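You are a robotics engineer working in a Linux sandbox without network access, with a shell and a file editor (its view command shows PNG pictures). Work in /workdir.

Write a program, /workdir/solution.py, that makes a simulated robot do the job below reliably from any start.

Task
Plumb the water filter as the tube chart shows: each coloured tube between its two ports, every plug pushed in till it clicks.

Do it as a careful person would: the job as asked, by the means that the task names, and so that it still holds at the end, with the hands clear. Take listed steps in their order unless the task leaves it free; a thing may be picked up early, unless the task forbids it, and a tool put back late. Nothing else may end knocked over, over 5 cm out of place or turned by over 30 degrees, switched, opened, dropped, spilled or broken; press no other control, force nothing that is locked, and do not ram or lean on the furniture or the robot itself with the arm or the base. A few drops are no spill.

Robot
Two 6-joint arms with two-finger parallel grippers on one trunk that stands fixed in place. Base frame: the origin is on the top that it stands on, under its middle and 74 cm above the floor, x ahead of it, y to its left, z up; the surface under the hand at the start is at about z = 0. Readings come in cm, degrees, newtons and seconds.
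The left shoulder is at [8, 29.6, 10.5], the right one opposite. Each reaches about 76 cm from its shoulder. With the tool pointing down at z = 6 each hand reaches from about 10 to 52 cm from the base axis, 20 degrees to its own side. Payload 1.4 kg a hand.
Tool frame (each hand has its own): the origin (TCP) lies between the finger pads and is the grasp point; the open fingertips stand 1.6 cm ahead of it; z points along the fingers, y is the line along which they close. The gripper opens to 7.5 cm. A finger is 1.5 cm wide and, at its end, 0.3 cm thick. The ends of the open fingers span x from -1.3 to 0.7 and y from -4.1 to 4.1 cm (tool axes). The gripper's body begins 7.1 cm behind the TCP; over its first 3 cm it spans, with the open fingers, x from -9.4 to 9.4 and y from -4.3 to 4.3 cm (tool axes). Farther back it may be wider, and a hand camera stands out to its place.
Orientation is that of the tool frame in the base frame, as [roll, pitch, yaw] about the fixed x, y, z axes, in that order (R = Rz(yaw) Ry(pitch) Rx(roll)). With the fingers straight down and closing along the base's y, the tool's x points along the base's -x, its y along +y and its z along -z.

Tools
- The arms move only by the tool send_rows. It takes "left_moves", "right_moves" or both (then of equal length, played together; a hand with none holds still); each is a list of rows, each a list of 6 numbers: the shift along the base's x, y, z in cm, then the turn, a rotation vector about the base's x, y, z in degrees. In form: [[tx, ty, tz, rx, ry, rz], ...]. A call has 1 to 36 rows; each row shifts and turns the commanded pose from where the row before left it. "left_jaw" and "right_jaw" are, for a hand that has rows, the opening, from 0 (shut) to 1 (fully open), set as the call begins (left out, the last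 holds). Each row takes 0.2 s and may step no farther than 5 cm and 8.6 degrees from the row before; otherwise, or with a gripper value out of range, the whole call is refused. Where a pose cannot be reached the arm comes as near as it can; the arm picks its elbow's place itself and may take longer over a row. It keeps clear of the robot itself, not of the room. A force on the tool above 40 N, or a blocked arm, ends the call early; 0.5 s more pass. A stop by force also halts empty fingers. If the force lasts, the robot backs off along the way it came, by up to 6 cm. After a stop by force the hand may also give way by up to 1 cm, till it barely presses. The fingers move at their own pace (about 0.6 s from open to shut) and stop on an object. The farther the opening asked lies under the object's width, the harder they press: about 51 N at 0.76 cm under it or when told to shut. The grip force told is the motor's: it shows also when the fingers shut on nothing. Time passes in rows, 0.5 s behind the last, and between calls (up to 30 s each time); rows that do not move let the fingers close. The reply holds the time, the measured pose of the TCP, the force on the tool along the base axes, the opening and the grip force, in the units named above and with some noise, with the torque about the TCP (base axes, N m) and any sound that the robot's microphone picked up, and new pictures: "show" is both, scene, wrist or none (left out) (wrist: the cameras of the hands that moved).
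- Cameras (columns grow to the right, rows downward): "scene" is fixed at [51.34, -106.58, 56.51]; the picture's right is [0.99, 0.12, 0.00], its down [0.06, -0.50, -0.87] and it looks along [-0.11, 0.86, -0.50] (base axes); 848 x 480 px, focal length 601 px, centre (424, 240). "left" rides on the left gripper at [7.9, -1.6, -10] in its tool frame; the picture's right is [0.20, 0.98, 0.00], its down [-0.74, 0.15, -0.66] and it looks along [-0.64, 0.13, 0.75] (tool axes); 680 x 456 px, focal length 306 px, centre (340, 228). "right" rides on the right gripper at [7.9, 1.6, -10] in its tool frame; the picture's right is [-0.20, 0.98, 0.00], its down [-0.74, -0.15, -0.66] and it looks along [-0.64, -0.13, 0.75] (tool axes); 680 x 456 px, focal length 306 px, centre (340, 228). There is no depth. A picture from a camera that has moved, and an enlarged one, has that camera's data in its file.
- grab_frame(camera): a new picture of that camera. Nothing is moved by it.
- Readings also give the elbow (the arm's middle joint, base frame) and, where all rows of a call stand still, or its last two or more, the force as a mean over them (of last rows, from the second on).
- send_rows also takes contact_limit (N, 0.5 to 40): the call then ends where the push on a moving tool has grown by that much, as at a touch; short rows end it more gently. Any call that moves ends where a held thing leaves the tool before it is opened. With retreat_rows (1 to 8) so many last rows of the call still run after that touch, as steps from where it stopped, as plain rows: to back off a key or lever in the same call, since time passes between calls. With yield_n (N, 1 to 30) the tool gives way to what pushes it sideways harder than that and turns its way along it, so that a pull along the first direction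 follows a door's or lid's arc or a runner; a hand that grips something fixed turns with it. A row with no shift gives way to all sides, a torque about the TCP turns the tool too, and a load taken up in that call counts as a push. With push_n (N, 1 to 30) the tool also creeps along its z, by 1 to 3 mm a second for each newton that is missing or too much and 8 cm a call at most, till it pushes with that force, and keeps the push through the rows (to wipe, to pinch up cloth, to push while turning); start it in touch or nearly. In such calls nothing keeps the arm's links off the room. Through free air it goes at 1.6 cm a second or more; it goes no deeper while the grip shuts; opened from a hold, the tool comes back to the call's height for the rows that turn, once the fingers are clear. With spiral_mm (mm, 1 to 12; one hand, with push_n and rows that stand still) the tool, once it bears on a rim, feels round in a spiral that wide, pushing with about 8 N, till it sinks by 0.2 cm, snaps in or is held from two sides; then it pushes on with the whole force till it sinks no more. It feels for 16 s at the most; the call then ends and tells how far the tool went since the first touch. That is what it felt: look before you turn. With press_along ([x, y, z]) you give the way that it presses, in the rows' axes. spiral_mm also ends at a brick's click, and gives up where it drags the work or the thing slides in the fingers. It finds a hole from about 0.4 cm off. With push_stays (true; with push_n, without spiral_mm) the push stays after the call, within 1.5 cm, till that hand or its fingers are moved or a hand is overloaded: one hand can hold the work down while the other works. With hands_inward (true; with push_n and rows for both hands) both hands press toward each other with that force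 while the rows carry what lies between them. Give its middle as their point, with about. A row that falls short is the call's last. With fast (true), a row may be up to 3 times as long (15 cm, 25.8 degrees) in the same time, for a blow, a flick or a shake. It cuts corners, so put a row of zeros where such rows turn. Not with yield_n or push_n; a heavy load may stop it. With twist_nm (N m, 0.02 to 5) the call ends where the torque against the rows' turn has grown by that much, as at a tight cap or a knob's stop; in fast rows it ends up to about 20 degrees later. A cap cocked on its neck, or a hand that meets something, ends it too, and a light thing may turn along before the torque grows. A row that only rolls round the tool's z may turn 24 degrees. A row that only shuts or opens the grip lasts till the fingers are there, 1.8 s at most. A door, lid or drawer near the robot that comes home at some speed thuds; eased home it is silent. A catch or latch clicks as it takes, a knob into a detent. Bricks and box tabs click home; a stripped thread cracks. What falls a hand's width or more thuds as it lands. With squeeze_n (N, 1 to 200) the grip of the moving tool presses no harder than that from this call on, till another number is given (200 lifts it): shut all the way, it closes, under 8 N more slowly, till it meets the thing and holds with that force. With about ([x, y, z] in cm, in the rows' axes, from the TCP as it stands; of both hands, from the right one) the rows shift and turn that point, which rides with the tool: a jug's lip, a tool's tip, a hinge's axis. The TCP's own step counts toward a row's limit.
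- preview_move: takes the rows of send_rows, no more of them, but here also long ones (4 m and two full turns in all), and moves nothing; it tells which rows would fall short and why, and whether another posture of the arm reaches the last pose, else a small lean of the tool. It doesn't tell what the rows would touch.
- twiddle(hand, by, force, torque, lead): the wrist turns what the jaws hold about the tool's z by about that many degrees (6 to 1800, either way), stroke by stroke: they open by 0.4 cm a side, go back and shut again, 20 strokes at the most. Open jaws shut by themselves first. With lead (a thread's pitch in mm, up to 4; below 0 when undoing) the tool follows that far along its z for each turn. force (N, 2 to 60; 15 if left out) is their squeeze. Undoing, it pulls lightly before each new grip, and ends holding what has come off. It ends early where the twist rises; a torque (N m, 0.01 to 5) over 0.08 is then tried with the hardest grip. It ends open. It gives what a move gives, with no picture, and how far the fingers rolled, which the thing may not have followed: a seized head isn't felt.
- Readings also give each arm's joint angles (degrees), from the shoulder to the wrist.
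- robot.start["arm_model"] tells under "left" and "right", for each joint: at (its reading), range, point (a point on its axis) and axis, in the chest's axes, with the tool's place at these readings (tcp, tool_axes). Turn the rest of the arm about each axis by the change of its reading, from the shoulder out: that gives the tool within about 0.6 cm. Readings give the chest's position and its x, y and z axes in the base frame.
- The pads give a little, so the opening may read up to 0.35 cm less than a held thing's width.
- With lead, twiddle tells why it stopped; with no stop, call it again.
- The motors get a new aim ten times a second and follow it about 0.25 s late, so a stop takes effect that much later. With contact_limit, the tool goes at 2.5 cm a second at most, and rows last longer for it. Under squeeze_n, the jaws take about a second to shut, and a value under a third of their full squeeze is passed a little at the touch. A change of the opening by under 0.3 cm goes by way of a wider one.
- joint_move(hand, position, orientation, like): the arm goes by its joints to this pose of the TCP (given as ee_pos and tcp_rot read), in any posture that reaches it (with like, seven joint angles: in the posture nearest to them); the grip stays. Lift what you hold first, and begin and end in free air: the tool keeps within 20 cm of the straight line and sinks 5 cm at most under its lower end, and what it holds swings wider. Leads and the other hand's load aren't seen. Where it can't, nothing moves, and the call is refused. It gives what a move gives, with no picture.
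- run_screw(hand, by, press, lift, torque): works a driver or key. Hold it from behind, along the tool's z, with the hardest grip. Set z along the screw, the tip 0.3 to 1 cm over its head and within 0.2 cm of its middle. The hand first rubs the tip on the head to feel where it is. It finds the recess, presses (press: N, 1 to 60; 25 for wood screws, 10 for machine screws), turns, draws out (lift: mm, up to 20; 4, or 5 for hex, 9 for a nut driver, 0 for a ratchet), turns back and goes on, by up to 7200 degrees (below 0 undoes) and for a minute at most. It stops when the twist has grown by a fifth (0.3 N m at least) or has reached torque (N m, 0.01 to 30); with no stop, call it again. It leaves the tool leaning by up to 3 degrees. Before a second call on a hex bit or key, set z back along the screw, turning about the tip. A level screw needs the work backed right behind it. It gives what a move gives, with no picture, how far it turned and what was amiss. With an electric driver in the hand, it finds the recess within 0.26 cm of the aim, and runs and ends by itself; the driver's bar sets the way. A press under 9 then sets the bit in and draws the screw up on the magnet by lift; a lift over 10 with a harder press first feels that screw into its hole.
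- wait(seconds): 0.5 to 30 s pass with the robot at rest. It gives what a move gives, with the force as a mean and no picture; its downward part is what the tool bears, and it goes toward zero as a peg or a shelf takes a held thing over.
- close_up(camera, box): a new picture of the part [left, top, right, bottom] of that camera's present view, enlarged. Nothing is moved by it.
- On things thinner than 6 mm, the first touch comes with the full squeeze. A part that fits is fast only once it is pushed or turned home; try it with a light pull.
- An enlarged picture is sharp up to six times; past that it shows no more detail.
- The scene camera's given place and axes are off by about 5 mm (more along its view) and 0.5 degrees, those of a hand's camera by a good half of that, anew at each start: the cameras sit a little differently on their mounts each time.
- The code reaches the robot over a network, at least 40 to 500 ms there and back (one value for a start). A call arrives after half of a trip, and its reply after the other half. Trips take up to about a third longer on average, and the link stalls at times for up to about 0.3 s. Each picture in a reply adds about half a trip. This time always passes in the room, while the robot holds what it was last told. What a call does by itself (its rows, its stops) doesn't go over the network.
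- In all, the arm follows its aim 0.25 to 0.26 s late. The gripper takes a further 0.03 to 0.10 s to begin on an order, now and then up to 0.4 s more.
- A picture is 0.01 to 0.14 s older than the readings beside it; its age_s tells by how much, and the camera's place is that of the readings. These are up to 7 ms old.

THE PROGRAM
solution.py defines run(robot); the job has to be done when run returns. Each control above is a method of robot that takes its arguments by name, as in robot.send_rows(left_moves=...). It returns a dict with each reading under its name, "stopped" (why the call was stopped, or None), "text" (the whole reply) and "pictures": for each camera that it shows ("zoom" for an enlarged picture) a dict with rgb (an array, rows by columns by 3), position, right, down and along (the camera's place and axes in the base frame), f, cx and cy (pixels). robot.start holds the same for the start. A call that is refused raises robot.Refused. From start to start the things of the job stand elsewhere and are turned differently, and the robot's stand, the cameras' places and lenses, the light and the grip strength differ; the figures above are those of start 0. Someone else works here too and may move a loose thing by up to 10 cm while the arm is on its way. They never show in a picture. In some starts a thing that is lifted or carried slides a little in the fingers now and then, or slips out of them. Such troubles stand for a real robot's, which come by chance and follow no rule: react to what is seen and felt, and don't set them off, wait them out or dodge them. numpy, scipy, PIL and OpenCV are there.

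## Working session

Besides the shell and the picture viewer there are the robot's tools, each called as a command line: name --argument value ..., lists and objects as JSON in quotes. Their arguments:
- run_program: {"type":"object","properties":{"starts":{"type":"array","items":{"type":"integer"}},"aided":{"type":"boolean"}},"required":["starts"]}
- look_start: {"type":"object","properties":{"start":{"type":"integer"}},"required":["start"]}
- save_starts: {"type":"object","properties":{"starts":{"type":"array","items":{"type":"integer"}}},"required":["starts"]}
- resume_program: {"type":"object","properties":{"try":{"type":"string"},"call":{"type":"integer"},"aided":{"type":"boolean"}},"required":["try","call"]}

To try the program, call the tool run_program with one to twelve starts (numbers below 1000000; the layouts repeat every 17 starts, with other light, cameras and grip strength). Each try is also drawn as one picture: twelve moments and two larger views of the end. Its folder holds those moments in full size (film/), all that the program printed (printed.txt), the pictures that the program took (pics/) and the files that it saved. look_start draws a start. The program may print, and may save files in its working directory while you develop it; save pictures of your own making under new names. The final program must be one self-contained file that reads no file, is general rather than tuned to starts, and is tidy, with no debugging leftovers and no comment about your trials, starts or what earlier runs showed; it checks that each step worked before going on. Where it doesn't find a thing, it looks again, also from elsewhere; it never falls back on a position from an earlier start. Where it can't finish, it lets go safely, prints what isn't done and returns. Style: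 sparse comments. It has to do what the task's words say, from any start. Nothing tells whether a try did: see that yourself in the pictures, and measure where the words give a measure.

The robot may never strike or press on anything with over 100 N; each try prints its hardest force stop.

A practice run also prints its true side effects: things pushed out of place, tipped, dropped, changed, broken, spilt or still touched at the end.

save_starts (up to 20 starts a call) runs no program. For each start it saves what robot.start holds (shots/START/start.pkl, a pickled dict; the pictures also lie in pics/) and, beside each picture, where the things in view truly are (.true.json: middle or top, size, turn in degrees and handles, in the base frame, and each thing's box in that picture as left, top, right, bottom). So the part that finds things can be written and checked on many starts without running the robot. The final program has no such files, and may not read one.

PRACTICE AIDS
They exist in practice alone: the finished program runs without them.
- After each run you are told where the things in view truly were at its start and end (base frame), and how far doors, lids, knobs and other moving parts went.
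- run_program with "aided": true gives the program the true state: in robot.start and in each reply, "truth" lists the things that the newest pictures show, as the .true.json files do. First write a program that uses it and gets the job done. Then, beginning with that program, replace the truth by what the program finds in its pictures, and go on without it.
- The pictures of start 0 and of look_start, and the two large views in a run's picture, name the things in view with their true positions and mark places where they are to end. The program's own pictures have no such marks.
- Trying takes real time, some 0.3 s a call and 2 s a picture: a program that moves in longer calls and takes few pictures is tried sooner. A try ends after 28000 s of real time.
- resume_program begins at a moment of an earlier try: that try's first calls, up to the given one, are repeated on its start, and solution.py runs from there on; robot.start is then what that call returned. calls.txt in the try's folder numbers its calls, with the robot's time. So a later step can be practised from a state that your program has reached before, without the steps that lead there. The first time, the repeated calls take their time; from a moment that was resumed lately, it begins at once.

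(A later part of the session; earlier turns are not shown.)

```bash
cd /workdir; cat parts/p5_sight.py
```

```text
# Hue and its tolerance, least saturation, and the chroma from which on a colour counts a little and fully
HUES = {'red': (3, 20, 0.25, 0.2, 0.6), 'orange': (25, 18, 0.45, 0.27, 0.65), 'yellow': (51, 22, 0.2, 0.18, 0.7),
        'green': (130, 55, 0.1, 0.05, 0.32), 'blue': (224, 22, 0.25, 0.1, 0.5)}
COLOURS = [*HUES, 'black']
RING = heading(np.arange(0, 360, 45.))[:, :2]


def ramp(value, low, high):
    return np.clip((value - low) / (high - low), 0, 1)


def plate_colour(views, board):
    rim = [(x, y, 0.5) for x in np.linspace(-12, 12, 13) for y in (-20, 20)]
    rim = apply(board, rim + [(x, y, 0.5) for x in (-12.1, 12.1) for y in np.linspace(-20, 20, 13)])
    seen = np.concatenate([view.sample(view.pixels(), view.project(rim)[None])[0] for view in views])
    seen = seen[np.isfinite(seen).all(1)]
    return np.median(seen[seen.sum(1) >= np.median(seen.sum(1))], 0)


def tint(view, colour, white):
    """The view's picture in four layers: how much each pixel looks like a colour, and its balanced rgb."""
    rgb = cv2.GaussianBlur(view.rgb.astype(np.float32), (0, 0), np.clip(view.f / 700, 0.6, 2)) / np.float32(white)
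    hue, saturation, value = cv2.split(cv2.cvtColor(rgb, cv2.COLOR_RGB2HSV))
    if colour == 'black':
        like = np.clip(1.15 - np.hypot(saturation / 0.42, np.maximum(value - 0.4, 0) / 0.45), 0, 1)
    else:
        middle, tolerance, pale, weak, full = HUES[colour]
        like = (ramp(abs(wrap(hue - middle)), tolerance, 0.4 * tolerance) * ramp(saturation, pale, pale + 0.18)
                * ramp(saturation * value, weak, full))
    layers = np.dstack([like, rgb]).astype(np.float32)
    layers[view.hidden > 0] = np.nan
    return layers


def plug_outline(eye, middle, axis):
    """Points on the outlines of plugs as seen from an eye, their outward normals and their weights."""
    toward = eye - middle
    height = (toward * axis).sum(-1, keepdims=True)
    radial = toward - height * axis
    far = norm(radial)[:, None]
    u, v = unit(radial)[:, None], np.cross(axis, unit(radial))[:, None]
    graze = np.arccos(PLUG_RADIUS / np.maximum(far, PLUG_RADIUS))
    side_on = far / norm(toward)[:, None]
    flank = np.tile(np.r_[np.linspace(-0.95, 0.95, 5), -1.72], (len(middle), 2))
    arc = np.linspace(-0.85, 0.85, 8)
    facing, behind = graze * arc, np.pi + (np.pi - graze) * arc
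    phi = np.c_[graze * np.repeat([-1, 1], 6), np.where(height > PLUG_FRONT, behind, facing),
                np.where(height < -PLUG_FRONT, behind, facing)]
    along = np.c_[flank, np.full_like(facing, PLUG_FRONT), np.full_like(facing, -PLUG_FRONT - 0.03)]
    radius = np.where(along < -1.5, 0.46, PLUG_RADIUS)
    out = np.cos(phi)[..., None] * u + np.sin(phi)[..., None] * v
    points = middle[:, None] + along[..., None] * axis[:, None] + radius[..., None] * out
    tangent = np.cross(axis[:, None], out)
    tangent[:, :12] = axis[:, None]
    normal = unit(np.cross(tangent, points - eye))
    normal *= np.sign((normal * (points - middle[:, None])).sum(-1, keepdims=True))
    weight = np.ones_like(phi)
    weight[:, :12] = np.where(flank < -1.5, ramp(side_on, 0.72, 0.85), side_on)
    weight[:, 20:] = 1 - ramp(side_on, 0.25, 0.5) * np.maximum(abs(np.sin(phi[:, 20:])) < 0.7, ramp(side_on, 0.6, 0.8))
    return points, normal, weight


def plug_match(shots, middle, axis, blur):
    """How well plugs at these poses fit each of the tinted views (about 1 at best)."""
    scores = []
    for view, layers in shots:
        eye = view.camera[:3, 3]
        points, normal, weight = plug_outline(eye, middle, axis)
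        pixel = norm(middle.mean(0) - eye) / view.f
        edge = 0
        for depth in (max(blur, 1.6 * pixel), max(0.4 * blur, 0.8 * pixel)):
            inner, outer = (view.sample(layers, view.project(points + k * depth * normal)) for k in (-1, 1))
            step = np.minimum(abs(inner - outer)[..., 1:].max(-1) / 0.25, 1)
            edge = edge + np.nan_to_num(0.35 * (inner - outer)[..., 0] + 0.15 * step * (0.3 + 0.7 * inner[..., 0]), nan=0.1)
        spine = middle[:, None] + np.array([-3.2, -2.6, -2.0, -1.0, 0, 0.8, 1.9, 2.35])[:, None] * axis[:, None]
        seen = view.sample(layers, view.project(spine))
        like, stem = np.nan_to_num(seen[..., 0], nan=0.4), seen[:, 6:, 1:]
        grey = np.nan_to_num(ramp(np.ptp(stem, axis=2), 0.16, 0.06) * ramp(stem.mean(2), 0.4, 0.6), nan=0.3)
        side_on = ramp(norm(np.cross(unit(eye - middle), axis)), 0.3, 0.6)
        scores.append(0.7 * (edge * weight).sum(1) / weight.sum(1) + 0.1 * like[:, 3:6].mean(1)
                      + 0.12 * side_on * (like[:, :3].mean(1) + (grey - like[:, 6:]).mean(1)))
    return np.array(scores)


def held_match(shots, middle, axis, blur):
    """The like for a plug seen from behind, by the edges of its neck, its shoulder and its front."""
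    (view, layers), eye = shots[0], shots[0][0].camera[:3, 3]
    along, radius = np.repeat([[PLUG_REAR, -PLUG_FRONT, PLUG_FRONT], [0.46, PLUG_RADIUS, PLUG_RADIUS]], 24, 1)
    phi = np.radians(np.arange(72) * 15.)[:, None]
    across = unit(np.cross(axis, view.camera[:3, 1]))[:, None]
    out = np.cos(phi) * across + np.sin(phi) * np.cross(axis[:, None], across)
    points = middle[:, None] + along[:, None] * axis[:, None] + radius[:, None] * out
    facing = (unit(eye - points) * out).sum(-1)
    neck, shoulder, front = np.split(facing, 3, 1)
    rim = np.c_[0 * neck, ramp(shoulder, 0.02, -0.02), ramp(front, -0.02, 0.02)]
    weight = rim + 0.6 * np.c_[np.ones_like(neck), ramp(shoulder, 0.03, 0.1), 0 * front]
    inner, outer = (view.sample(layers, view.project(points + k * 0.55 * blur * out)) for k in (-1, 1))
    step = np.sqrt(np.minimum(abs(inner - outer)[..., 1:].max(-1) / 0.25, 1))
    edge = np.nan_to_num(weight * (step - 0.25) - 0.5 * rim * outer[..., 0])
    return (edge.sum(1) / 36 + 0.3 * np.nan_to_num(inner[:, 24:48, 0]).mean(1))[None]


def fit_plug(shots, middle, axis, spread, frame=np.eye(3), match=plug_match, pull=0.0, count=200):
    """The best plug near a guess, within a spread of shifts and turns in a frame; and its match in each view."""
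    rng = np.random.default_rng(1)
    mean, cover = np.zeros(6), np.eye(6)

    def placed(v):
        return middle + (v * spread)[:, :3] @ frame.T, turn((v * spread)[:, 3:] @ frame.T) @ axis

    for blur in (0.35, 0.25, 0.2, 0.15, 0.12, 0.1, 0.08, 0.07, 0.06):
        v = rng.multivariate_normal(mean, cover, count)
        score = match(shots, *placed(v), blur).mean(0) - pull * (v * v).sum(1)
        elite = v[np.argsort(-score)[:12 + count // 20]]
        mean, cover = elite.mean(0), 0.15 * cover + 1.2 * (elite - mean).T @ (elite - mean) / len(elite)
    middle, axis = placed(mean[None])
    return middle[0], axis[0], match(shots, middle, axis, 0.25 if match is plug_match else 0.08)[:, 0]


def held_plug(shot, tool, grip):
    """How a plug sits in the fingers (middle and axis in the tool's axes), and how well that matches."""
    R = tool[:3, :3]
    frame = R @ np.stack([np.cross([0, 1, 0], grip[1]), [0, 1, 0], grip[1]], 1)
    middle, axis, match = fit_plug([shot], apply(tool, grip[0]), R @ grip[1], [0.15, 0.08, 0.25, 0.5, 2.5, 0], frame,
                                   held_match, 0.01, 1000)
    return (apply(inverse(tool), middle), axis @ R), match[0]


def likeness_at(shots, points):
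    """Each view's likeness at the points (rows, columns, 3); nan where it doesn't see them."""
    return np.array([view.sample(layers[..., 0], view.project(points)) for view, layers in shots])


def average(values, axis=0):
    return np.nansum(values, axis) / (np.isfinite(values).sum(axis) + 0.1)


def plug_spots(shots, points, count, combine):
    """Those of the points (rows, columns, 3) where the colour is as thick as a plug and no thicker."""
    points = points[combine(likeness_at(shots, points)) > 0.35]
    points = points[::1 + len(points) // 30000]
    if not len(points):
        return []
    thick = []
    for view, layers in shots:
        uv, scale = view.project(points), view.f / norm(points - view.camera[:3, 3])[:, None, None]
        core, around = (view.sample(layers[..., 0], uv[:, None] + r * scale * RING) for r in (0.55, 1.5))
        thick.append(np.sort(core, 1)[:, :4].mean(1) + 0 * core.sum(1) - np.sort(np.nan_to_num(around, nan=0.4), 1)[:, :5].mean(1))
    thick, spots = combine(np.array(thick)), []
    while len(spots) < count and thick.max() > 0.12:
        spots.append(points[thick.argmax()])
        thick[norm(points - spots[-1]) < 1.2] = 0
    return spots


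def distinct(found, least):
    plugs = []
    for middle, axis, score in sorted(found, key=lambda plug: -plug[2]):
        if score > least and all(1.3 < norm(middle - other[0]) < 20 and score > 0.7 * other[2] for other in plugs):
            plugs.append((middle, axis, score))
    return plugs[:2]


def table_grid(centre, reach, step, height):
    x, y = np.meshgrid(*[np.arange(-reach, reach, step)] * 2, indexing='ij')
    return np.stack([x + centre[0], y + centre[1], np.full_like(x, height)], -1)


def lying_plugs(shots, centre, reach, least=0.45):
    """The one or two plugs that lie on the table, as (middle, axis, match)."""
    found = []
    for spot in plug_spots(shots, table_grid(centre, reach, 0.3, PLUG_RADIUS), 6, average):
        near = sorted((s for s in shots if s[0].sees(spot)), key=lambda s: norm(s[0].camera[:3, 3] - spot))[:3]
        if near:
            yaw, along = grid(np.arange(0, 360, 12.), [-0.7, 0, 0.7])
            middles = spot + along[:, None] * heading(yaw)
            k = plug_match(near, middles, heading(yaw), 0.35).mean(0).argmax()
            middle, axis, match = fit_plug(near, middles[k], heading(yaw[k]), [0.3, 0.3, 0, 0, 0, 8])
            found.append((middle, axis, match.mean()))
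    return distinct(found, least)


def raised_plugs(shots, centre, reach, taken, least=0.33):
    """The plugs near a point, in any pose, that all the views show, other than one that is taken."""
    space = np.concatenate([table_grid(centre, reach, 0.35, z) for z in np.arange(0.75, centre[2] + 7, 0.35)])
    found, rng = [], np.random.default_rng(2)
    for spot in plug_spots(shots, space, 6, lambda v: np.sort(np.nan_to_num(v, nan=0.2), 0)[-2:][0]):
        if taken is None or norm(spot - taken) > 1.4:
            axes = unit(rng.normal(size=(900, 3)))
            middles = spot + rng.uniform(-0.8, 0.8, (900, 1)) * axes
            k = plug_match(shots, middles, axes, 0.35).mean(0).argmax()
            middle, axis, match = fit_plug(shots, middles[k], axes[k], [0.3, 0.3, 0.3, 8, 8, 8])
            if taken is None or norm(middle - taken) > 1.3:
                found.append((middle, axis, np.sort(match)[-2:][0]))
    return distinct(found, least)


def tube_trace(shots, plugs):
    """Points, a centimetre or so apart, on the lying tube that starts at these plugs."""
    points = table_grid(plugs[0][0], 22, 0.25, TUBE_RADIUS + 0.1)
    like = average(likeness_at(shots, points)).astype(np.float32)
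    ridge = like - cv2.morphologyEx(like, cv2.MORPH_OPEN, np.ones((11, 11))) > 0.3
    parts = ndimage.label(ndimage.binary_dilation(ridge, iterations=2))[0]
    own = parts[np.min([norm(points - middle + 2 * axis) for middle, axis, _ in plugs], 0) < 1]
    points = points[ridge & np.isin(parts, own[own > 0])]
    return points[np.unique(np.round(points / 1.2), axis=0, return_index=True)[1]]


def chart_points(u, w):
    lean = np.radians(CHART_LEAN)
    return np.stack([w * np.sin(lean), u, 0.2 + w * np.cos(lean)], -1)


def read_chart(views, board, white):
    """The chart's pose and the two ports that it gives each colour; or None."""
    dots = chart_points(0.78 * PORT_XYZ[:, 1], 0.69 * PORT_XYZ[:, 0] + 18.06)
    patch = chart_points(*(0.4 * np.r_[[[0, 0]], RING[::2]]).T) - chart_points(*np.zeros(2))
    spots = (dots[:, None] + patch).reshape(-1, 3)
    views = [view for view in views if apply(inverse(board), view.camera[:3, 3])[0] < 15]
    shots = [[(view, tint(view, colour, white)[..., :1].copy()) for view in views] for colour in COLOURS]

    def colours(places):
        points = apply(board @ pose(turn(places[:, 2:] * UP), places * [1, 1, 0]), spots)
        seen = np.array([average(likeness_at(s, points)) for s in shots])
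        return seen.reshape(len(COLOURS), len(places), 12, -1).mean(3)

    def score(places):
        like = colours(places)
        return like.max(0).mean(1) + np.sort(like, 2)[..., -2:].mean((0, 2))

    places = np.stack(grid(np.arange(12, 28, 0.8), np.arange(-15, 15, 0.8), np.arange(-15, 16, 3.)), 1)
    for size in (1, 0.4):
        places = places[score(places).argmax()] + size * np.stack(grid(*[np.linspace(-1, 1, 7)] * 3), 1) * [0.6, 0.6, 2]
    best = places[score(places).argmax()]
    like = colours(best[None])[:, 0]
    ports = {colour: np.flatnonzero(like.argmax(0) == k) for k, colour in enumerate(COLOURS)}
    if like.max(0).min() < 0.3 or any(len(pair) != 2 for pair in ports.values()):
        return None
    return board @ flat_pose(*best), ports


def table_view(view, room):
    """A copy of a view with the filter, the chart and the robot hidden."""
    view = copy.copy(view)
    view.hidden = view.hidden.copy()
    board = room.cal.board
    view.hide(apply(board, np.stack(grid([-12.5, 12.5], [-20.5, 20.5], [0, 0.5]), 1)))
    ball = unit(np.stack(grid(*[[-1, -0.4, 0.4, 1]] * 3), 1))
    for row in np.concatenate([room.filter_rods(), room.robot]):
        view.hide(np.maximum(np.r_[row[:3] + row[6] * ball, row[3:6] + row[6] * ball], [-99, -99, 0]))
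    if room.chart is not None:
        face = chart_points(*grid([-CHART_HALF, CHART_HALF], np.linspace(0, CHART_HEIGHT, 9)))
        view.hide(apply(room.chart, face), 2)
    return view
```

```bash
cd /workdir; cat parts/p6_plan.py
```

```text
SLANT = np.float64(-45)
OPEN, LIFT = 3.4, 12.0
HIGH, LOW = 3.5, 0.8  # how far over its port a first and a second plug arrive
STEM = PLUG_TIP - PLUG_FRONT
FINGERTIPS = np.array([(x, y, 1.6) for x in (0.55, -0.3) for y in (-0.85, 0.85)])
BEARINGS = np.arange(0, 360, 10.)


def usual_grip(theta):
    """A plug's middle and axis in the tool's axes; one that can be pushed in is held by its rear."""
    t = np.radians(theta)
    axis, pad = np.stack([np.sin(t), 0 * t, np.cos(t)], -1), np.array([0.05, 0, 1.0])
    return pad + ((abs(theta) < 55) * (1.3 - axis @ pad))[..., None] * axis, axis


def slant_of(grip):
    return np.degrees(np.arctan2(grip[1][..., 0], grip[1][..., 2]))


def grip_of(tool, middle, axis):
    """How the fingers hold a plug that they have closed on."""
    return apply(inverse(tool), middle) * [1, 0, 1], unit(axis @ tool[:3, :3] * [1, 0, 1])


def holding(grip, middle, axis, closing):
    """Tool poses that bring a held plug to a place, with the fingers closing along a direction."""
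    R = tool_axes(axis, closing, slant_of(grip))
    return pose(R, middle - (R @ grip[0][..., None])[..., 0])


def spun(axis, theta, spin):
    """The line of closing that is level, with the fingers pointing down, when spin is 0."""
    across = unit(np.cross(axis, UP) + [1e-6, 0, 0]) * np.sign(theta)[..., None]
    spin = np.radians(spin)[..., None]
    return np.cos(spin) * across + np.sin(spin) * np.cross(axis, across)


def grasps(middle, axis, theta, spin=0.0):
    T = holding(usual_grip(theta), middle, axis, spun(axis, theta, spin))
    return shifted(T, np.maximum(0.1 - apply(T, FINGERTIPS)[..., 2].min(-1), 0)[..., None] * UP)


def drawn_back(T, axis, back, up):
    """The tool moved away from a plug, across its axis."""
    return shifted(T, back * np.cross(axis, T[..., :3, 1]) + up * UP)


def u_line(middle, axis, side, length, sag=0.0):
    """Points along a tube in its rest shape, from one plug's tip round to the other's."""
    back = np.array([-PLUG_TIP, 2, length / 2, length - 2, length, length - 2, length / 2, 2, -PLUG_TIP])
    across = U_WIDTH * np.array([0, 0, 0, 0, 0.5, 1, 1, 1, 1])
    droop = sag * np.array([0, 0, 0.08, 0.2, 0.3, 0.42, 0.65, 0.9, 1.1]) * length
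    level = norm(axis[..., None, :2])
    return (middle[..., None, :] - (back + 0.3 * droop * level)[..., None] * axis[..., None, :]
            + across[:, None] * side[..., None, :] - (droop * level)[..., None] * UP)


def densify(line, parts=3):
    t = np.linspace(0, 1, parts, endpoint=False)[:, None]
    inner = line[..., :-1, None, :] * (1 - t) + line[..., 1:, None, :] * t
    return np.concatenate([inner.reshape(line.shape[:-2] + (-1, 3)), line[..., -1:, :]], -2)


def plug_rod(middle, axis):
    return rods([middle + 0.9 * axis, middle - 0.8 * axis], PLUG_RADIUS)


def arch_rods(a, b, axis, length):
    """A tube from an upright plug at a to a plug at b."""
    span = (b - a) * [1, 1, 0]
    rise = np.sqrt(max((length + 1) ** 2 - 0.22 * norm(span) ** 2, 16))
    top = (a + b) / 2 + rise * UP
    knee = 0.8 * unit(span) * (1 + norm(span) / 6)
    line = [a, a + 0.35 * rise * UP, top - knee - 1.5 * UP, top, top + knee - 1.5 * UP, b - 0.35 * rise * axis, b]
    return np.concatenate([rods(line, [0.4, 0.7, 0.8, 0.8, 0.7, 0.4]), plug_rod(a, -UP), plug_rod(b, axis)])


def ease(room, poses, gap, ignore=(), keep=80, bonus=0.0):
    """How comfortable each sequence of tool poses is: about 1 at best, below -5 if it is not possible."""
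    q = room.cal.reading(poses)
    limber = np.minimum(joint_room(q).min(-1) - 4, 12) / 20
    order = np.argsort(-limber - bonus)
    tried = order[limber[order] > 0][:keep]
    firm, soft = room.clearances(q[tried].reshape(-1, 6), gap, ignore).reshape(q[tried].shape[:2] + (2,)).min(1).T
    rated = np.full(len(q), -9.0)
    rated[tried] = np.where(firm < -0.25, -9, limber[tried] + 1.5 * np.minimum(firm, 0.15) + 0.3 * np.minimum(soft, 0.6))
    return rated + bonus


def port_ease(room, port, grip, colour, hover):
    """The ease of pushing a held plug into a port and leaving it, for each bearing."""
    seated = holding(grip, port + PLUG_FRONT * UP, -UP, heading(BEARINGS))
    poses = [seated, shifted(seated, (hover + STEM) * UP), drawn_back(seated, -UP, 4, 1)]
    return ease(room, np.stack(poses, 1), 2.2, (colour,))


def second_grasp(room, plug, ends):
    """The best way to take a hanging plug to a port, whose ease is given for each slant.

    Gives its rating, the slant and spin of the grasp, and the bearing at the port.
    """
    theta, spin = grid(list(ends), BEARINGS)
    T = grasps(plug[0], plug[1], theta, spin)
    twist = abs(wrap(azimuth(T[:, :3, 1])[:, None] - BEARINGS))
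    then = np.array([ends[t] for t in theta]) - (twist / 90) ** 2
    poses = [T, drawn_back(T, plug[1], 2.5, 0.5), drawn_back(T, plug[1], 5, 1), shifted(T, lift_of(plug))]
    rated = ease(room, np.stack(poses, 1), OPEN, keep=100, bonus=then.max(1) - abs(theta + 30) / 100)
    k = rated.argmax()
    return rated[k], theta[k], spin[k], BEARINGS[then[k].argmax()]


def lift_of(plug):
    return max(PORT_TOP + PLUG_TIP + 1.2 - plug[0][2], 0.8) * UP


def end_ease(room, port, colour):
    return {theta: port_ease(room, port, usual_grip(theta), colour, LOW) for theta in np.arange(-45, -14, 5.)}


def first_ports(room, colour, ports, length):
    """For either side (along the tool's y) that the other plug may be on: a rating, a port and a bearing."""
    places = apply(room.cal.board, PORT_XYZ[ports])
    ends, best, before = [end_ease(room, place, colour) for place in places], {}, dict(room.tubes)
    for k, side in zip(*grid([0, 1], [1, -1])):
        seat, away = places[k] + PLUG_FRONT * UP, side * heading(BEARINGS)
        crowd = room.tube_distance(densify(u_line(seat, -UP, away, length)), (colour,)).min(1)
        rated = (port_ease(room, places[k], usual_grip(SLANT), colour, HIGH) + 0.3 * np.minimum(crowd - 2, 0)
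                 - (angle(away, places[1 - k] - places[k]) / 70) ** 2)
        for j in [j for j in np.argsort(-rated)[:3] if rated[j] > -5]:
            then = []
            for height in (5.0, 8.4):
                hanging = (seat + 4.6 * away[j]) * [1, 1, 0] + height * UP
                room.tubes[colour] = arch_rods(seat, hanging, -UP, length)
                then.append(max(second_grasp(room, (hanging, -UP), ends[1 - k])[0], -3))
            best[side] = max(best.get(side, (-9,)), (rated[j] + np.mean(then), ports[k], BEARINGS[j]))
    room.tubes = before
    return best


def pick_ways(T, lift):
    return np.stack([T, shifted(T, 5 * UP), shifted(T, lift * UP)], -3)


def finger_room(plug, closing, others):
    """The opening and the sideways shift that keep the fingers off other plugs."""
    sides = np.full(2, OPEN / 2)
    for other in others:
        offset = other[0] - plug[0]
        if abs(offset @ plug[1]) < 2.6:
            k = int(offset @ closing > 0)
            sides[k] = np.clip(abs(offset @ closing) / 2 - 0.15, 0.85, sides[k])
    return sides.sum(), (sides[1] - sides[0]) / 2 * closing


def places_to_lay(room, colour, length, side, start):
    """Free places (midway between the plugs), directions and ratings for a tube to be picked at the slant."""
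    x, y, yaw = grid(np.arange(-20, 75, 2.5), np.arange(-90, 35, 2.5), np.arange(0, 360, 10.))
    centre = np.stack([x, y, np.full_like(x, PLUG_RADIUS)], 1)
    keep = np.maximum(room.overhang(centre), room.overhang(centre - length * heading(yaw)) - 3) < 0
    keep[keep] = np.repeat(room.firm_distance(centre[::36], True) > 4, 36)[keep]
    centre, yaw = centre[keep], yaw[keep]
    for swing in (10, -10):
        middle = centre - side * U_WIDTH / 2 * heading(yaw + 90)
        keep = joint_room(room.cal.reading(pick_ways(grasps(middle, heading(yaw + swing), SLANT), 9))).min(1) > 6
        centre, yaw, middle = centre[keep], yaw[keep], middle[keep]
    line = densify(u_line(middle, heading(yaw), side * heading(yaw + 90), length), 2)
    free = np.minimum(room.firm_distance(line, True).min(1), room.tube_distance(line, (colour,)).min(1) + 0.5)
    bonus = np.where(room.firm_distance(line, True).min(1) < 1.5, -9, 0.3 * (np.minimum(free, 3.5) - 3.5))
    bonus -= (norm(centre - start) + norm(centre - room.cal.board[:3, 3])) / 150
    ways = np.concatenate([pick_ways(grasps(middle, heading(yaw + swing), SLANT), 9)[:, ::2] for swing in (10, -10)], 1)
    rated = ease(room, ways, OPEN, (colour,), 300, bonus)
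    return centre[rated > -5], yaw[rated > -5], rated[rated > -5]


def lay_way(room, colour, grip, places):
    """The rating and the tool pose for laying down a tube; its other plug is on the grip's side grip[2]."""
    centre, yaw, rated = (np.repeat(v, 3, 0) for v in places)
    theta, axis = slant_of(grip), heading(yaw)
    closing = spun(axis, theta, np.tile([0., -20, 20], len(places[0])))
    dip = np.radians(max(-SLANT - abs(theta), 0) if theta < 0 else max(60 - theta, 0))
    T = holding(grip, centre - grip[2] * U_WIDTH / 2 * spun(axis, theta, 0.0) + (0.15 + PLUG_TIP * np.sin(dip)) * UP,
                np.cos(dip) * axis - np.sin(dip) * UP, closing)
    T = shifted(T, np.maximum(0.25 - apply(T, FINGERTIPS)[..., 2].min(-1), 0)[:, None] * UP)
    rated = ease(room, pick_ways(T, LIFT), 2.4, (colour,), 40, rated - 0.8 * abs(closing[:, 2]))
    return (rated.max(), T[rated.argmax()]) if len(T) else (-9, None)


def vantage(room, now, point, gap, slopes, distances, apart=(), beside=None):
    """A posture near `now` from which the hand's camera sees a point clear of the fingers.

    The line of sight is to differ from those of the eyes `apart`, and to miss the point `beside`.
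    """
    bearing, slope, distance, roll = grid(np.arange(0, 360, 20.), slopes, distances, np.arange(0, 360, 20.))
    toward = -(np.sin(np.radians(slope))[:, None] * heading(bearing) + np.cos(np.radians(slope))[:, None] * UP)
    R = turn(toward * roll[:, None]) @ turn_onto(unit([0, -0.36, 1]), toward)
    q = room.cal.reading(pose(R, point - distance[:, None] * toward) @ inverse(room.cal.mount))
    cost = norm((q - now) * [1.5, 1, 1, 1, 1, 0.6]) + 4 * (distance - min(distances))
    for eye in apart:
        cost += 8 * np.maximum(55 - angle(toward, point - eye), 0)
    if beside is not None:
        cost += 150 * np.maximum(0.6 - abs(np.cross(heading(bearing), unit(beside - point))[:, 2]), 0)
    order = np.flatnonzero(joint_room(q) > 6)
    order = order[np.argsort(cost[order])][:600]
    for part in np.array_split(order, 20):
        sight = point - toward[part, None] * np.arange(3.0, min(distances) - 2)[:, None]
        if len(part):
            good = (room.clearance(q[part], gap) > 1.5) & (room.distance(sight).min(1) > 0.2)
            if good.any():
                return q[part[good.argmax()]]
    raise Setback('no place to look from')
```

```bash
cd /workdir; cat parts/p7_job.py; cat dev/wrap.py; cat dev/build.py
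```

```text
SURVEY = np.array([(-10, -15, 92, 85, 130, -95), (25, -15, 92, 85, 135, -100), (45, -5, 85, 85, 130, -95),
                   (0, -25, 105, 84, 90, 0), (-50, -15, 92, 85, 45, 100), (-20, -15, 92, 85, 50, 95),
                   (15, -15, 92, 85, 45, 100)], float)


class Tube:
    def __init__(self, colour, ports):
        self.colour, self.ports, self.seated = colour, ports, []
        self.length = 16.0
        self.place = None
        self.plan = None
        self.misses = 0


class Job:
    def __init__(self, robot):
        self.arm = Arm(robot)
        self.room, self.cal = self.arm.room, self.arm.cal
        self.white, self.tubes = None, []
        self.held = None  # the plug's middle and axis in the tool's axes, and the side of the other plug
        self.taken_at = None

    def port(self, index):
        return apply(self.cal.board, PORT_XYZ[index])

    def shots(self, tube, views):
        return [(view, tint(view, tube.colour, self.white)) for view in views]

    def survey(self):
        """Parks the left arm, and finds the filter, the chart and the tubes."""
        arm, views, chart = self.arm, [], None
        left, right = arm.posture('left'), arm.posture()
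        arm.follow([left, np.r_[left[0], -15, 110, 80, 90, 0], PARKED], 'left')
        arm.follow([right, np.r_[right[0], -20, 100, 82, 90, 0]], gap=0)
        for swing in (0, 12, -12):
            for q in SURVEY + [swing, 0, 0, 0, 0, 0]:
                if arm.follow([arm.posture(), q]):
                    raise Setback('the arm was stopped while looking round')
                views.append(arm.look())
            if calibrate(self.cal, views):
                self.white = plate_colour(views, self.cal.board)
                chart = read_chart(views, self.cal.board, self.white)
            if chart:
                break
        else:
            raise Setback('the filter and its chart could not be made out')
        self.room.chart = chart[0]
        self.tubes = sorted((Tube(*item) for item in chart[1].items()), key=lambda tube: -PORT_XYZ[tube.ports, 1].sum())
        views = [table_view(view, self.room) for view in views]
        for tube in self.tubes:
            shots = self.shots(tube, views)
            plugs = lying_plugs(shots, self.cal.board[:3, 3], 54)
            if plugs:
                self.note_lying(tube, plugs, tube_trace(shots, plugs))
                reach = norm(self.room.tubes[tube.colour][:, :3] - plugs[0][0]).max()
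                tube.length = reach - 0.7 if 9 < reach < 20 else tube.length
        self.room.span_table()

    def note_lying(self, tube, plugs, trace=()):
        tube.place = np.mean([plug[0] for plug in plugs], 0)
        parts = [plug_rod(*plug[:2]) for plug in plugs]
        if len(trace):
            parts.append(np.c_[trace, trace, np.full(len(trace), 0.5)])
        else:
            parts += [rods([middle, middle - tube.length * axis], 0.5) for middle, axis, _ in plugs]
        self.room.tubes[tube.colour] = np.concatenate(parts)

    def look_at(self, point, slopes, distances, apart=(), beside=None):
        arm = self.arm
        arm.travel(vantage(self.room, arm.posture(), point, arm.gap, slopes, distances, apart, beside))
        return self.align(arm.look())

    def align(self, view):
        """Betters the calibration by the empty ports that a view shows."""
        empty = np.setdiff1d(np.arange(len(PORTS)), [k for tube in self.tubes for k in tube.seated]).astype(int)
        found, pixels = locate_ports(view, self.port(empty), 0.5)
        if len(found) >= 2:
            self.cal.note(view, empty[found], pixels)
            self.cal.fit()
            view.camera = self.cal.tool(view.q) @ self.cal.mount
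        return view

    def search_spots(self, tube):
        x, y = grid(np.arange(-10, 80, 18.), np.arange(-80, 40, 18.))
        spots = np.stack([x, y, np.full_like(x, 2)], 1)
        spots = spots[(self.room.overhang(spots) < 8) & (self.room.firm_distance(spots) > 0)]
        if tube.place is None:
            return spots
        return np.r_[[tube.place], spots[np.argsort(norm(spots - tube.place))]]

    def find_free(self, tube):
        """The plugs of a tube that is in no port: where it was last, or else anywhere on the table."""
        for k, spot in enumerate(self.search_spots(tube)):
            try:
                view = self.look_at(spot, (0., 15, 30), (30, 36) if k else (22, 26, 30))
                shots = self.shots(tube, [table_view(view, self.room)])
                plugs = lying_plugs(shots, spot, 20)
                if plugs and (k or len(plugs) < 2 or norm(plugs[0][0] - spot) > 7):
                    spot = plugs[0][0]
                    view = self.look_at(spot, (0., 15, 30), (22, 26, 30))
                    shots = self.shots(tube, [table_view(view, self.room)])
                    plugs = lying_plugs(shots, spot, 16)
                if plugs and tube.misses < 2:
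                    self.note_lying(tube, plugs, tube_trace(shots, plugs))
                    return plugs
                if plugs or self.room.firm_distance(spot, True) < 8:
                    plugs = self.find_raised(tube, plugs[0][0] if plugs else spot * [1, 1, 0] + 4 * UP, 14, views=[view])
                if plugs:
                    self.note_lying(tube, plugs)
                    return plugs
            except Setback:
                continue
        raise Setback('it is nowhere to be seen')

    def find_raised(self, tube, spot, reach, taken=None, views=()):
        """The plugs near a spot in any pose, from two views or more."""
        views = list(views)
        while len(views) < 4:
            eyes = [view.camera[:3, 3] for view in views]
            views.append(self.look_at(spot, (35., 47, 60), np.array([2.2, 2.6, 3.1]) * min(reach, 11), eyes, taken))
            if len(views) > 1:
                plugs = raised_plugs(self.shots(tube, views), spot, reach, taken)
                if plugs and plugs[0][2] > (0.5 if tube.colour == 'black' else 0.62):
                    return plugs
        return []

    def take(self, tube, plug, theta, spin, hangs, others=()):
        """Closes the fingers on a plug, after a last look at it from near by."""
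        arm, (middle, axis) = self.arm, plug[:2]
        closing = spun(axis, theta, spin)
        gap, shift = finger_room(plug, closing, others)
        T = shifted(grasps(middle, axis, theta, spin), shift)
        near = drawn_back(T, axis, 5, 1) if hangs else shifted(T, 5 * UP)
        arm.travel(self.cal.reading(near), gap)
        view = arm.look()
        steep = angle(view.camera[:3, 3] - middle, -axis) > 40
        frame = np.stack([axis, closing, np.cross(axis, closing)], 1)
        spread = [0.05, 0.15, 0.15, 0, 0, 0] if hangs else [0.35 if steep else 0.05, 0.35, 0, 0, 0, 4]
        *seen, match = fit_plug(self.shots(tube, [view]), middle, axis, spread, frame)
        if match[0] > 0.35 and not hangs:
            middle, axis = seen
            T = shifted(grasps(middle, axis, theta, spin), shift)
        elif match[0] < 0.3 and tube.misses % 2 == 0:
            raise Setback('its plug is not where it was')
        arm.slide(T if hangs else shifted(T, 0.7 * UP))
        arm.settle(T, usual_grip(theta)[0], 3)
        self.taken_at = arm.tool
        if not 1.1 < arm.grip(0) < 1.6:
            raise Setback('the fingers missed its plug')
        side = np.sign((others[0][0] - middle) @ closing) if len(others) else 1
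        self.held = (*grip_of(arm.tool, middle, axis), side)

    def load(self, tube):
        """The points that a carried tube fills, for poses of the tool."""
        middle, axis, side = self.held

        def points(tool):
            return densify(u_line(apply(tool, middle), tool[:, :3, :3] @ axis, side * tool[:, :3, 1], tube.length, 0.45), 2)

        return points

    def still_holds(self):
        if not 1.05 < self.arm.gap < 1.6:
            raise Setback('it slipped from the fingers')

    def lift(self, tube, height):
        self.arm.slide(shifted(self.arm.tool, height * UP), step=2)
        self.room.tubes.pop(tube.colour, None)
        self.still_holds()

    def lay_down(self, tube, T):
        arm = self.arm
        arm.travel(self.cal.reading(shifted(T, LIFT * UP)), load=self.load(tube))
        self.still_holds()
        arm.slide(shifted(T, 0.6 * UP))
        arm.settle(T, tries=2)
        middle, axis, side = self.held
        middle, axis = apply(T, middle), unit(T[:3, :3] @ axis * [1, 1, 0])
        self.note_lying(tube, [(middle + k * side * U_WIDTH * T[:3, 1], axis, 1) for k in (0, 1)])
        arm.grip(2.6)
        self.held = None
        arm.slide(shifted(T, 6 * UP), step=2)

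    def places(self, tube, start):
        return places_to_lay(self.room, tube.colour, tube.length, max(tube.plan, key=tube.plan.get), start)

    def first_plug(self, tube):
        """Takes a plug of a free tube to its port, or else lays the tube so that this can be done."""
        room, colour = self.room, tube.colour
        plugs = self.find_free(tube)
        tube.plan = tube.plan or first_ports(room, colour, tube.ports, tube.length)
        if not tube.plan:
            raise Setback('its ports are out of reach')
        direct, indirect, top = [], [], max(tube.plan.values())[0]
        theta, spin = grid(np.r_[np.arange(-130, -14, 5.), np.arange(60, 136, 5.)], np.arange(-180, 180, 15.))
        for plug in plugs:
            others = [other for other in plugs if other is not plug] or [(room.tubes[colour][:, :3].mean(0),)]
            sides = np.sign(spun(plug[1], theta, spin) @ (others[0][0] - plug[0]))
            T = grasps(plug[0], plug[1], theta, spin)
            askew = abs(T[:, 2, 1]) + np.maximum(T[:, 2, 2] + 0.3, 0)
            bonus = -2 * askew - abs(abs(theta) - 90) / 150 + 0.1 * min(plug[2] - 0.6, 0)
            for k in np.flatnonzero((theta == SLANT) & (askew < 0.01)):
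                if sides[k] in tube.plan and tube.plan[sides[k]][0] > top - 0.45:
                    rating = ease(room, pick_ways(T[k:k + 1], 9), OPEN, (colour,))[0]
                    direct.append((rating, plug, theta[k], spin[k], False, others))
            rated = ease(room, pick_ways(T, LIFT), OPEN, (colour,), 60, bonus)
            for part in (theta > 0, theta < -75, (theta < 0) & (theta >= -75)):
                k = np.where(part, rated, -99).argmax()
                indirect.append((rated[k], (*usual_grip(theta[k]), sides[k]), (plug, theta[k], spin[k], False, others)))
        if direct and max(way[0] for way in direct) > 0:
            self.take(tube, *max(direct, key=lambda way: way[0])[1:])
            self.lift(tube, 9)
            _, port, bearing = tube.plan[self.held[2]]
            self.arm.travel(self.cal.reading(self.over(port, bearing, HIGH)), load=self.load(tube))
            self.seat(tube, port, bearing)
            return
        places = self.places(tube, tube.place)
        ways = [(rating + lay_way(room, colour, grip, places)[0], how) for rating, grip, how in indirect if rating > -5]
        if not ways or max(way[0] for way in ways) < -5:
            raise Setback('it lies out of reach')
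        self.take(tube, *max(ways, key=lambda way: way[0])[1])
        self.lift(tube, LIFT)
        self.put_back(tube, places)

    def put_back(self, tube, places):
        rating, T = lay_way(self.room, tube.colour, self.held, places)
        if rating < -5:
            raise Setback('there is no place to lay it')
        self.lay_down(tube, T)

    def second_plug(self, tube):
        arm, room = self.arm, self.room
        seat, port = self.port(tube.seated[0]) + PLUG_FRONT * UP, np.setdiff1d(tube.ports, tube.seated)[0]
        plugs = self.find_raised(tube, tube.place, 8, seat) or self.find_raised(tube, seat, 24, seat)
        if not plugs:
            raise Setback('its second plug is not to be seen')
        plug = plugs[0]
        tube.place = plug[0]
        room.tubes[tube.colour] = arch_rods(seat, plug[0], plug[1], tube.length)
        rating, theta, spin, bearing = second_grasp(room, plug, end_ease(room, self.port(port), tube.colour))
        if rating < -5:
            raise Setback('its second plug is out of reach')
        self.take(tube, plug, theta, spin, True)
        arm.slide(shifted(arm.tool, lift_of(plug)), self.over(port, bearing, LOW + 0.4))
        self.seat(tube, port, bearing)

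    def over(self, port, bearing, height):
        """The tool's pose with the held plug upright and its tip this high over a port."""
        return holding(self.held, self.port(port) + (PLUG_TIP + height) * UP, -UP, heading(bearing))

    def tip(self):
        return self.held[0] + PLUG_TIP * self.held[1]

    def depth(self, port):
        return (self.port(port) - apply(self.arm.tool, self.tip()))[2]

    def measure_grip(self, tube):
        view = self.arm.close_up(apply(self.arm.tool, self.held[0]), 2.2)
        view.hidden[:] = 0
        grip, match = held_plug(self.shots(tube, [view])[0], self.cal.tool(view.q), self.held)
        self.held = (*grip, self.held[2])

    def seat(self, tube, port, bearing):
        """Feels the held plug into a port, pushes it home and lets go."""
        arm = self.arm
        for attempt in range(3):
            self.still_holds()
            self.align(arm.look())
            self.measure_grip(tube)
            arm.slide(self.over(port, bearing, 0.7))
            arm.settle(self.over(port, bearing, 0.6), self.tip())
            arm.clicks = 0
            arm.send([], rest=3, push_n=14, press_along=[0, 0, -1], spiral_mm=4 + attempt)
            arm.relax(self.tip())
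            self.still_holds()
            if self.depth(port) > 0.5 and self.push_home(port, bearing):
                break
            arm.slide(shifted(arm.tool, (self.depth(port) + 1) * UP))
        else:
            raise Setback('its plug would not go in')
        arm.grip(3.0)
        seat = self.port(port) + PLUG_FRONT * UP
        if tube.seated:
            other = self.port(tube.seated[0]) + PLUG_FRONT * UP
        else:
            other = tube.place = seat + 4.6 * self.held[2] * heading(bearing) - 0.5 * UP
        tube.seated.append(port)
        tube.misses, self.held = 0, None
        self.room.tubes[tube.colour] = arch_rods(seat, other, -UP, tube.length)
        arm.slide(drawn_back(arm.tool, -UP, 4, 1))

    def push_home(self, port, bearing):
        """Pushes a plug whose stem is in its port till it clicks, and tries it with a light pull."""
        arm = self.arm
        for force in (24, 30):
            q, tip = arm.posture(), self.tip()
            arm.lean(q, tip, 0 * UP, -force * UP)
            pushed = self.depth(port)
            pull = 6 if arm.clicks else 0 if force < 30 else 12
            arm.lean(q, tip, -force * UP, pull * UP)
            if pull:
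                holds = pushed - self.depth(port) < 1.1
                arm.lean(q, tip, pull * UP, 0 * UP)
                return holds
            self.take_anew(port, bearing)
        return False

    def take_anew(self, port, bearing):
        """Lets a plug that stands askew in its port right itself, and grips it again."""
        arm, middle = self.arm, self.port(port) + (PLUG_TIP - 1.05) * UP
        grip = usual_grip(slant_of(self.held))
        arm.relax(self.tip())
        arm.grip(2.2)
        arm.settle(holding(grip, middle, -UP, heading(bearing)), grip[0], 3)
        arm.grip(0)
        self.still_holds()
        self.held = (*grip_of(arm.tool, middle, -UP), self.held[2])

    def let_go(self, tube):
        """Puts down what the hand holds and gets the hand clear."""
        arm = self.arm
        try:
            if self.held is not None and arm.gap > 0.4:
                if tube.seated:
                    arm.slide(shifted(arm.tool, UP), shifted(self.taken_at, (arm.tool[2, 3] - self.taken_at[2, 3]) * UP),
                              self.taken_at)
                else:
                    self.put_back(tube, self.places(tube, arm.tool[:3, 3]))
                    return
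        except Setback:
            pass
        if self.held is not None:
            tube.place = tube.place if tube.seated else arm.tool[:3, 3] * [1, 1, 0] + PLUG_RADIUS * UP
        self.held = None
        arm.grip(3.0)
        arm.back_off()

    def step(self, tube):
        try:
            self.second_plug(tube) if tube.seated else self.first_plug(tube)
        except Setback as setback:
            print(f'{tube.colour} tube: {setback}')
            tube.misses += 1
            self.let_go(tube)

    def inspect(self):
        """Looks over the filter, and takes ports that are empty off the list of those done."""
        for y in (10, -10):
            view = self.look_at(apply(self.cal.board, [0, y, PORT_TOP]), (15., 30, 45), (30, 36))
            empty = locate_ports(view, self.port(np.arange(len(PORTS))), 0.3)[0]
            for tube in self.tubes:
                if set(tube.seated) & set(empty):
                    print(f'{tube.colour} tube: a plug has come out')
                    tube.seated = [port for port in tube.seated if port not in empty]
                    tube.place = self.port(tube.seated[0] if tube.seated else tube.ports[0])

    def plumb(self):
        for _ in range(2):
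            for tube in self.tubes:
                tube.misses, steps = 0, 0
                while len(tube.seated) < 2 and tube.misses < 6 and steps < 14:
                    self.step(tube)
                    steps += 1
            self.inspect()
            if all(len(tube.seated) == 2 for tube in self.tubes):
                return


def run(robot):
    job = Job(robot)
    try:
        job.survey()
        job.plumb()
    except (Setback, robot.Refused) as setback:
        print(f'Stopped: {setback}')
    for tube in job.tubes:
        missing = [PORT_NAMES[port] for port in tube.ports if port not in tube.seated]
        if missing:
            print(f'Not done: the {tube.colour} tube is not plugged into {" and ".join(missing)}')
    if job.tubes and all(len(tube.seated) == 2 for tube in job.tubes):
        print('All tubes are plugged in.')
# ---- development wrapper ----
import pickle, time, os, json, traceback, functools
np.set_printoptions(precision=2, suppress=True, linewidth=220)
LOG = open('log.txt', 'w', buffering=1)
class Rec:
    def __init__(s, rb, n=0): s.rb, s.start, s.n, s.Refused, s.t, s.truth, s.keep = rb, rb.start, n, rb.Refused, 0, None, []
    def __getattr__(s, name):
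        def f(**k):
            s.n += 1; r = getattr(s.rb, name)(**k); s.t = r.get('time', s.t); s.truth = r.get('truth', s.truth) if r.get('pictures') else s.truth
            extra = [l[:150] for l in r.get('text', '').split('\n') if not l.startswith(('left_', 'right_', 'chest', 'time', 'right joints', 'left joints'))]
            if name == 'send_rows':
                rows = k.get('right_moves', k.get('left_moves'))
                s.keep.append((s.n, k, {a: b for a, b in r.items() if a not in ('pictures', 'truth')}))
                if extra or r['stopped']: say('   !', r['stopped'], extra, 'F', r['right_wrist_force'], 'at', r['right_ee_pos'])
            return r
        return f
R = None; DEPTH = [0]; DATA = []
def say(*a): print('%4d %4.0f' % (R.n, R.t), ' ' * DEPTH[0], *a, file=LOG)
def short(v):
    if isinstance(v, Tube): return v.colour
    if isinstance(v, (View, Room)): return '.'
    if isinstance(v, np.ndarray): return str(v[:3, 3] if v.shape == (4, 4) else v) if v.size <= 16 else 'arr%s' % (v.shape,)
    if isinstance(v, (list, tuple)): return '(' + ' '.join(short(k) for k in v[:6]) + ')'
    if isinstance(v, dict): return '{' + ' '.join('%s:%s' % (a, short(b)) for a, b in list(v.items())[:2]) + '}'
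    if isinstance(v, (float, np.floating)): return '%.2f' % v
    return str(v)[:20]
def spy(owner, name, args=True, after=None):
    f = getattr(owner, name) if isinstance(owner, type) else owner[name]
    @functools.wraps(f)
    def g(*a, **k):
        t = time.process_time()
        if args == 'pre': say('>', name, short(a[1:]))
        DEPTH[0] += 1
        try: r = f(*a, **k)
        except Setback as e: DEPTH[0] -= 1; say('x', name, e); raise
        DEPTH[0] -= 1
        t = time.process_time() - t
        if args != 'pre' or r is not None or after: say('<', name, short(a[1:]) if args is True else '', '=', short(r), after(a, r) if after else '', '[%.1fs]' % t if t > .5 else '')
        return r
    setattr(owner, name, g) if isinstance(owner, type) else owner.__setitem__(name, g)
def true_plugs(colour):
    T = R.truth
    if T is None: return ''
    T = T['things'] if isinstance(T, dict) else T
    return ' '.join('%s y%.0f t%s' % (t['centre'], t['yaw'], t.get('tilt')) for t in T if t['name'] == colour + ' tube plug')
def keep_view(a, r):
    v = copy.copy(r); v.rgb = v.hidden = None; DATA.append(('view', R.n, v, JOB.cal.tool(r.q), r.hidden.any(), R.truth)); r.n = R.n
    return ''
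def note(kind):
    def f(a, r):
        shots = a[0] if isinstance(a[0], list) else [a[0]]
        DATA.append((kind, R.n, [(getattr(v, 'n', None), v.camera) for v, _ in shots], CUR[0], a[1:], r, R.truth)); return true_plugs(CUR[0])
    return f
CUR = [None]
def install():
    G = globals()
    for n in ('find_free', 'find_raised', 'take', 'lay_down', 'seat', 'take_anew', 'let_go', 'inspect', 'lift'): spy(Job, n, 'pre')
    spy(Job, 'push_home', False, lambda a, r: 'depth %.2f' % a[0].depth(a[1]))
    spy(Job, 'measure_grip', False, lambda a, r: 'theta %.1f' % slant_of(a[0].held))
    spy(Job, 'depth', False, lambda a, r: 'off %s F %s w %s' % ((apply(a[0].arm.tool, a[0].tip()) - a[0].port(a[1]))[:2], a[0].arm.state.get('right_mean force'), a[0].arm.gap))
    spy(Arm, 'settle', False, lambda a, r: 'err %s rot %s' % (apply(a[0].tool, a[2] if len(a) > 2 else [0, 0, 0]) - apply(a[1], a[2] if len(a) > 2 else [0, 0, 0]), turn_vector(a[0].tool[:3, :3] @ a[1][:3, :3].T)))
    spy(Arm, 'grip'); spy(Arm, 'travel', True, lambda a, r: 'err %s' % (a[0].posture() - a[1]))
    f = Arm.view
    def view(s, p): r = f(s, p); keep_view(None, r); return r
    Arm.view = view
    spy(Calibration, 'note', False, lambda a, r: '%s err %.1f' % (a[2], abs(a[1].project(apply(a[0].board, PORT_XYZ[a[2]])) - a[3]).max()))
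    for n in ('lying_plugs', 'raised_plugs'): spy(G, n, False, note(n))
    spy(G, 'held_plug', True, note('held_plug'))
    for n in ('first_ports', 'read_chart', 'finger_room'): spy(G, n, False)
    spy(G, 'calibrate', False, lambda a, r: a[0].values)
    ff = G['fit_plug']
    def fp(*a, **k):
        r = ff(*a, **k)
        if len(a) == 5: say('confirm', short(r), 'from', short(a[1:3]), true_plugs(CUR[0])); note('confirm')(a, r)
        return r
    G['fit_plug'] = fp
    st = Job.step
    def step(s, tube):
        CUR[0] = tube.colour; say('== step', tube.colour, tube.seated, 'cpu %.0f' % time.process_time())
        rb, state = s.arm.robot, s.arm.state; s.arm.robot = None
        pickle.dump(_plain(s, rb), open('state_%d.pkl' % R.n, 'wb')); s.arm.robot = rb
        st(s, tube)
    Job.step = step
def _plain(j, rb):
    return dict(white=j.white, tubes=[vars(t) for t in j.tubes], cal=vars(j.cal), room={k: v for k, v in vars(j.room).items() if k not in ('cal', 'robot')}, start={k: v for k, v in rb.start.items()})
_run = run; _Job = Job.__init__; JOB = None
def run(robot):
    global R
    resume = json.load(open('/workdir/dev/resume.json')) if os.path.exists('/workdir/dev/resume.json') else None
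    R = Rec(robot, resume['call'] if resume else 0); install()
    def init(s, rb):
        global JOB
        JOB = s
        if not resume: return _Job(s, rb)
        S = pickle.load(open('/workdir/runs/%s/state_%d.pkl' % (resume['try'], resume['call']), 'rb')); now = rb.start; rb.start = S['start']; _Job(s, rb)
        s.arm.state = now if 'right_ee_pos' in now else rb.wait(seconds=.5)
        s.white = S['white']; vars(s.cal).update(S['cal']); vars(s.room).update(S['room'])
        for d in S['tubes']: t = Tube(d['colour'], d['ports']); vars(t).update(d); t.plan = None; s.tubes.append(t)
        s.survey = lambda: None
        if resume.get('only'): s.plumb = lambda: [s.step(t) for t in s.tubes if t.colour in resume['only'] for _ in range(resume.get('steps', 6)) if len(t.seated) < 2]
    Job.__init__ = init
    try: _run(R)
    except Exception: traceback.print_exc(file=LOG); print(traceback.format_exc()[-600:])
    finally:
        for d in DATA:
            if d[0] == 'view': d[2].__class__ = type('V', (), {}); 
        pickle.dump(dict(data=[(d[0], d[1], vars(d[2]), *d[3:]) if d[0] == 'view' else d for d in DATA], rows=R.keep, white=JOB.white, values=JOB.cal.values), open('data.pkl', 'wb'))
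        print('time %.0f calls %d cpu %.0f' % (R.t, R.n, time.process_time()))
import glob,sys
def source(): return ''.join(open(f).read() for f in sorted(glob.glob('/workdir/parts/p*.py'))).rstrip()+'\n'
if __name__=='__main__':
    s=source()
    open('/workdir/dev/core.py','w').write(s)
    if len(sys.argv)>1:
        extra=''.join('\n\n'+open(f).read() for f in sys.argv[1:] if f!='final')
        open('/workdir/solution.py','w').write(s+extra)
```

```bash
cd /workdir/dev; rm -f resume.json; python3 build.py wrap.py; python3 -c "import ast;ast.parse(open('/workdir/solution.py').read())"; echo ok
```

```text
ok
```

run_program --starts '[2]' --aided true

```text
start 2: the program ran to its end; ended at 36 s after 16 calls; force stops 0; side effects: none; picture: runs/018_start2/film.png
truly, at the start (base frame, cm): red tube middle [38.3, -61.5, 0.4]; red tube plug middle [33.8, -53.3, 0.8], turned 16.0 degrees; red tube plug middle [38.9, -52.2, 0.8], turned -172.0 degrees; orange tube middle [46.1, 9.3, 0.4]; orange tube plug middle [44.4, -0.7, 0.8], turned 175.0 degrees; orange tube plug middle [49.5, -0.2, 0.8], turned 16.0 degrees; yellow tube middle [18.7, -61.7, 0.4]; yellow tube plug middle [15.3, -52.2, 0.8], turned 10.0 degrees; yellow tube plug middle [20.4, -51.7, 0.8], turned -179.0 degrees; green tube middle [21.2, 10.5, 0.4]; blue tube middle [34.9, 6.3, 0.5]; blue tube plug middle [32.6, -0.7, 0.8], turned 178.0 degrees; black tube middle [53.3, -59.7, 0.4]; black tube plug middle [51.9, -49.5, 0.8], turned -2.0 degrees; black tube plug middle [57.1, -50.2, 0.8], turned 169.0 degrees; water filter unit middle [33.9, -26.4, 3.0], turned -94.0 degrees
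truly, at the end (base frame, cm): red tube middle [38.3, -61.5, 0.4]; red tube plug middle [33.8, -53.3, 0.8], turned 16.0 degrees; red tube plug middle [38.9, -52.2, 0.8], turned -172.0 degrees; orange tube middle [46.1, 9.3, 0.4]; orange tube plug middle [44.4, -0.7, 0.8], turned 175.0 degrees; orange tube plug middle [49.5, -0.2, 0.8], turned 16.0 degrees; yellow tube middle [18.7, -61.7, 0.4]; yellow tube plug middle [15.3, -52.2, 0.8], turned 10.0 degrees; yellow tube plug middle [20.4, -51.7, 0.8], turned -179.0 degrees; green tube middle [21.2, 10.5, 0.4]; green tube plug middle [17.5, 0.9, 0.8], turned 168.0 degrees; green tube plug middle [22.7, 0.4, 0.8], turned 0.0 degrees; blue tube middle [34.9, 6.3, 0.5]; blue tube plug middle [32.6, -0.7, 0.8], turned 178.0 degrees; blue tube plug middle [37.8, -0.4, 0.8], turned 6.0 degrees; black tube middle [53.3, -59.7, 0.4]
oin('%s y%.0f t%s' % (t['centre'], t['yaw'], t.get('tilt')) for t in T if t['name'] == colour + ' tube plug')
           ~~~~~~~~^^^^^^^^^^^^^^^^^^^^^^^^^^^^^^^^^^^^^^^^^^^^^^^^^^^^^^^^^^^^^^^^^^^^^^^^^^^^^^^^^^^^^^^^^^^^^^^^^^^^^^^^^^
  File "solution.py", line 1629, in <genexpr>
    return ' '.join('%s y%.0f t%s' % (t['centre'], t['yaw'], t.get('tilt')) for t in T if t['name'] == colour + ' tube plug')
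                                                                                                       ~~~~~~~^~~~~~~~~~~~~~
TypeError: unsupported operand type(s) for +: 'NoneType' and 'str'

time 36 calls 16 cpu 21
```

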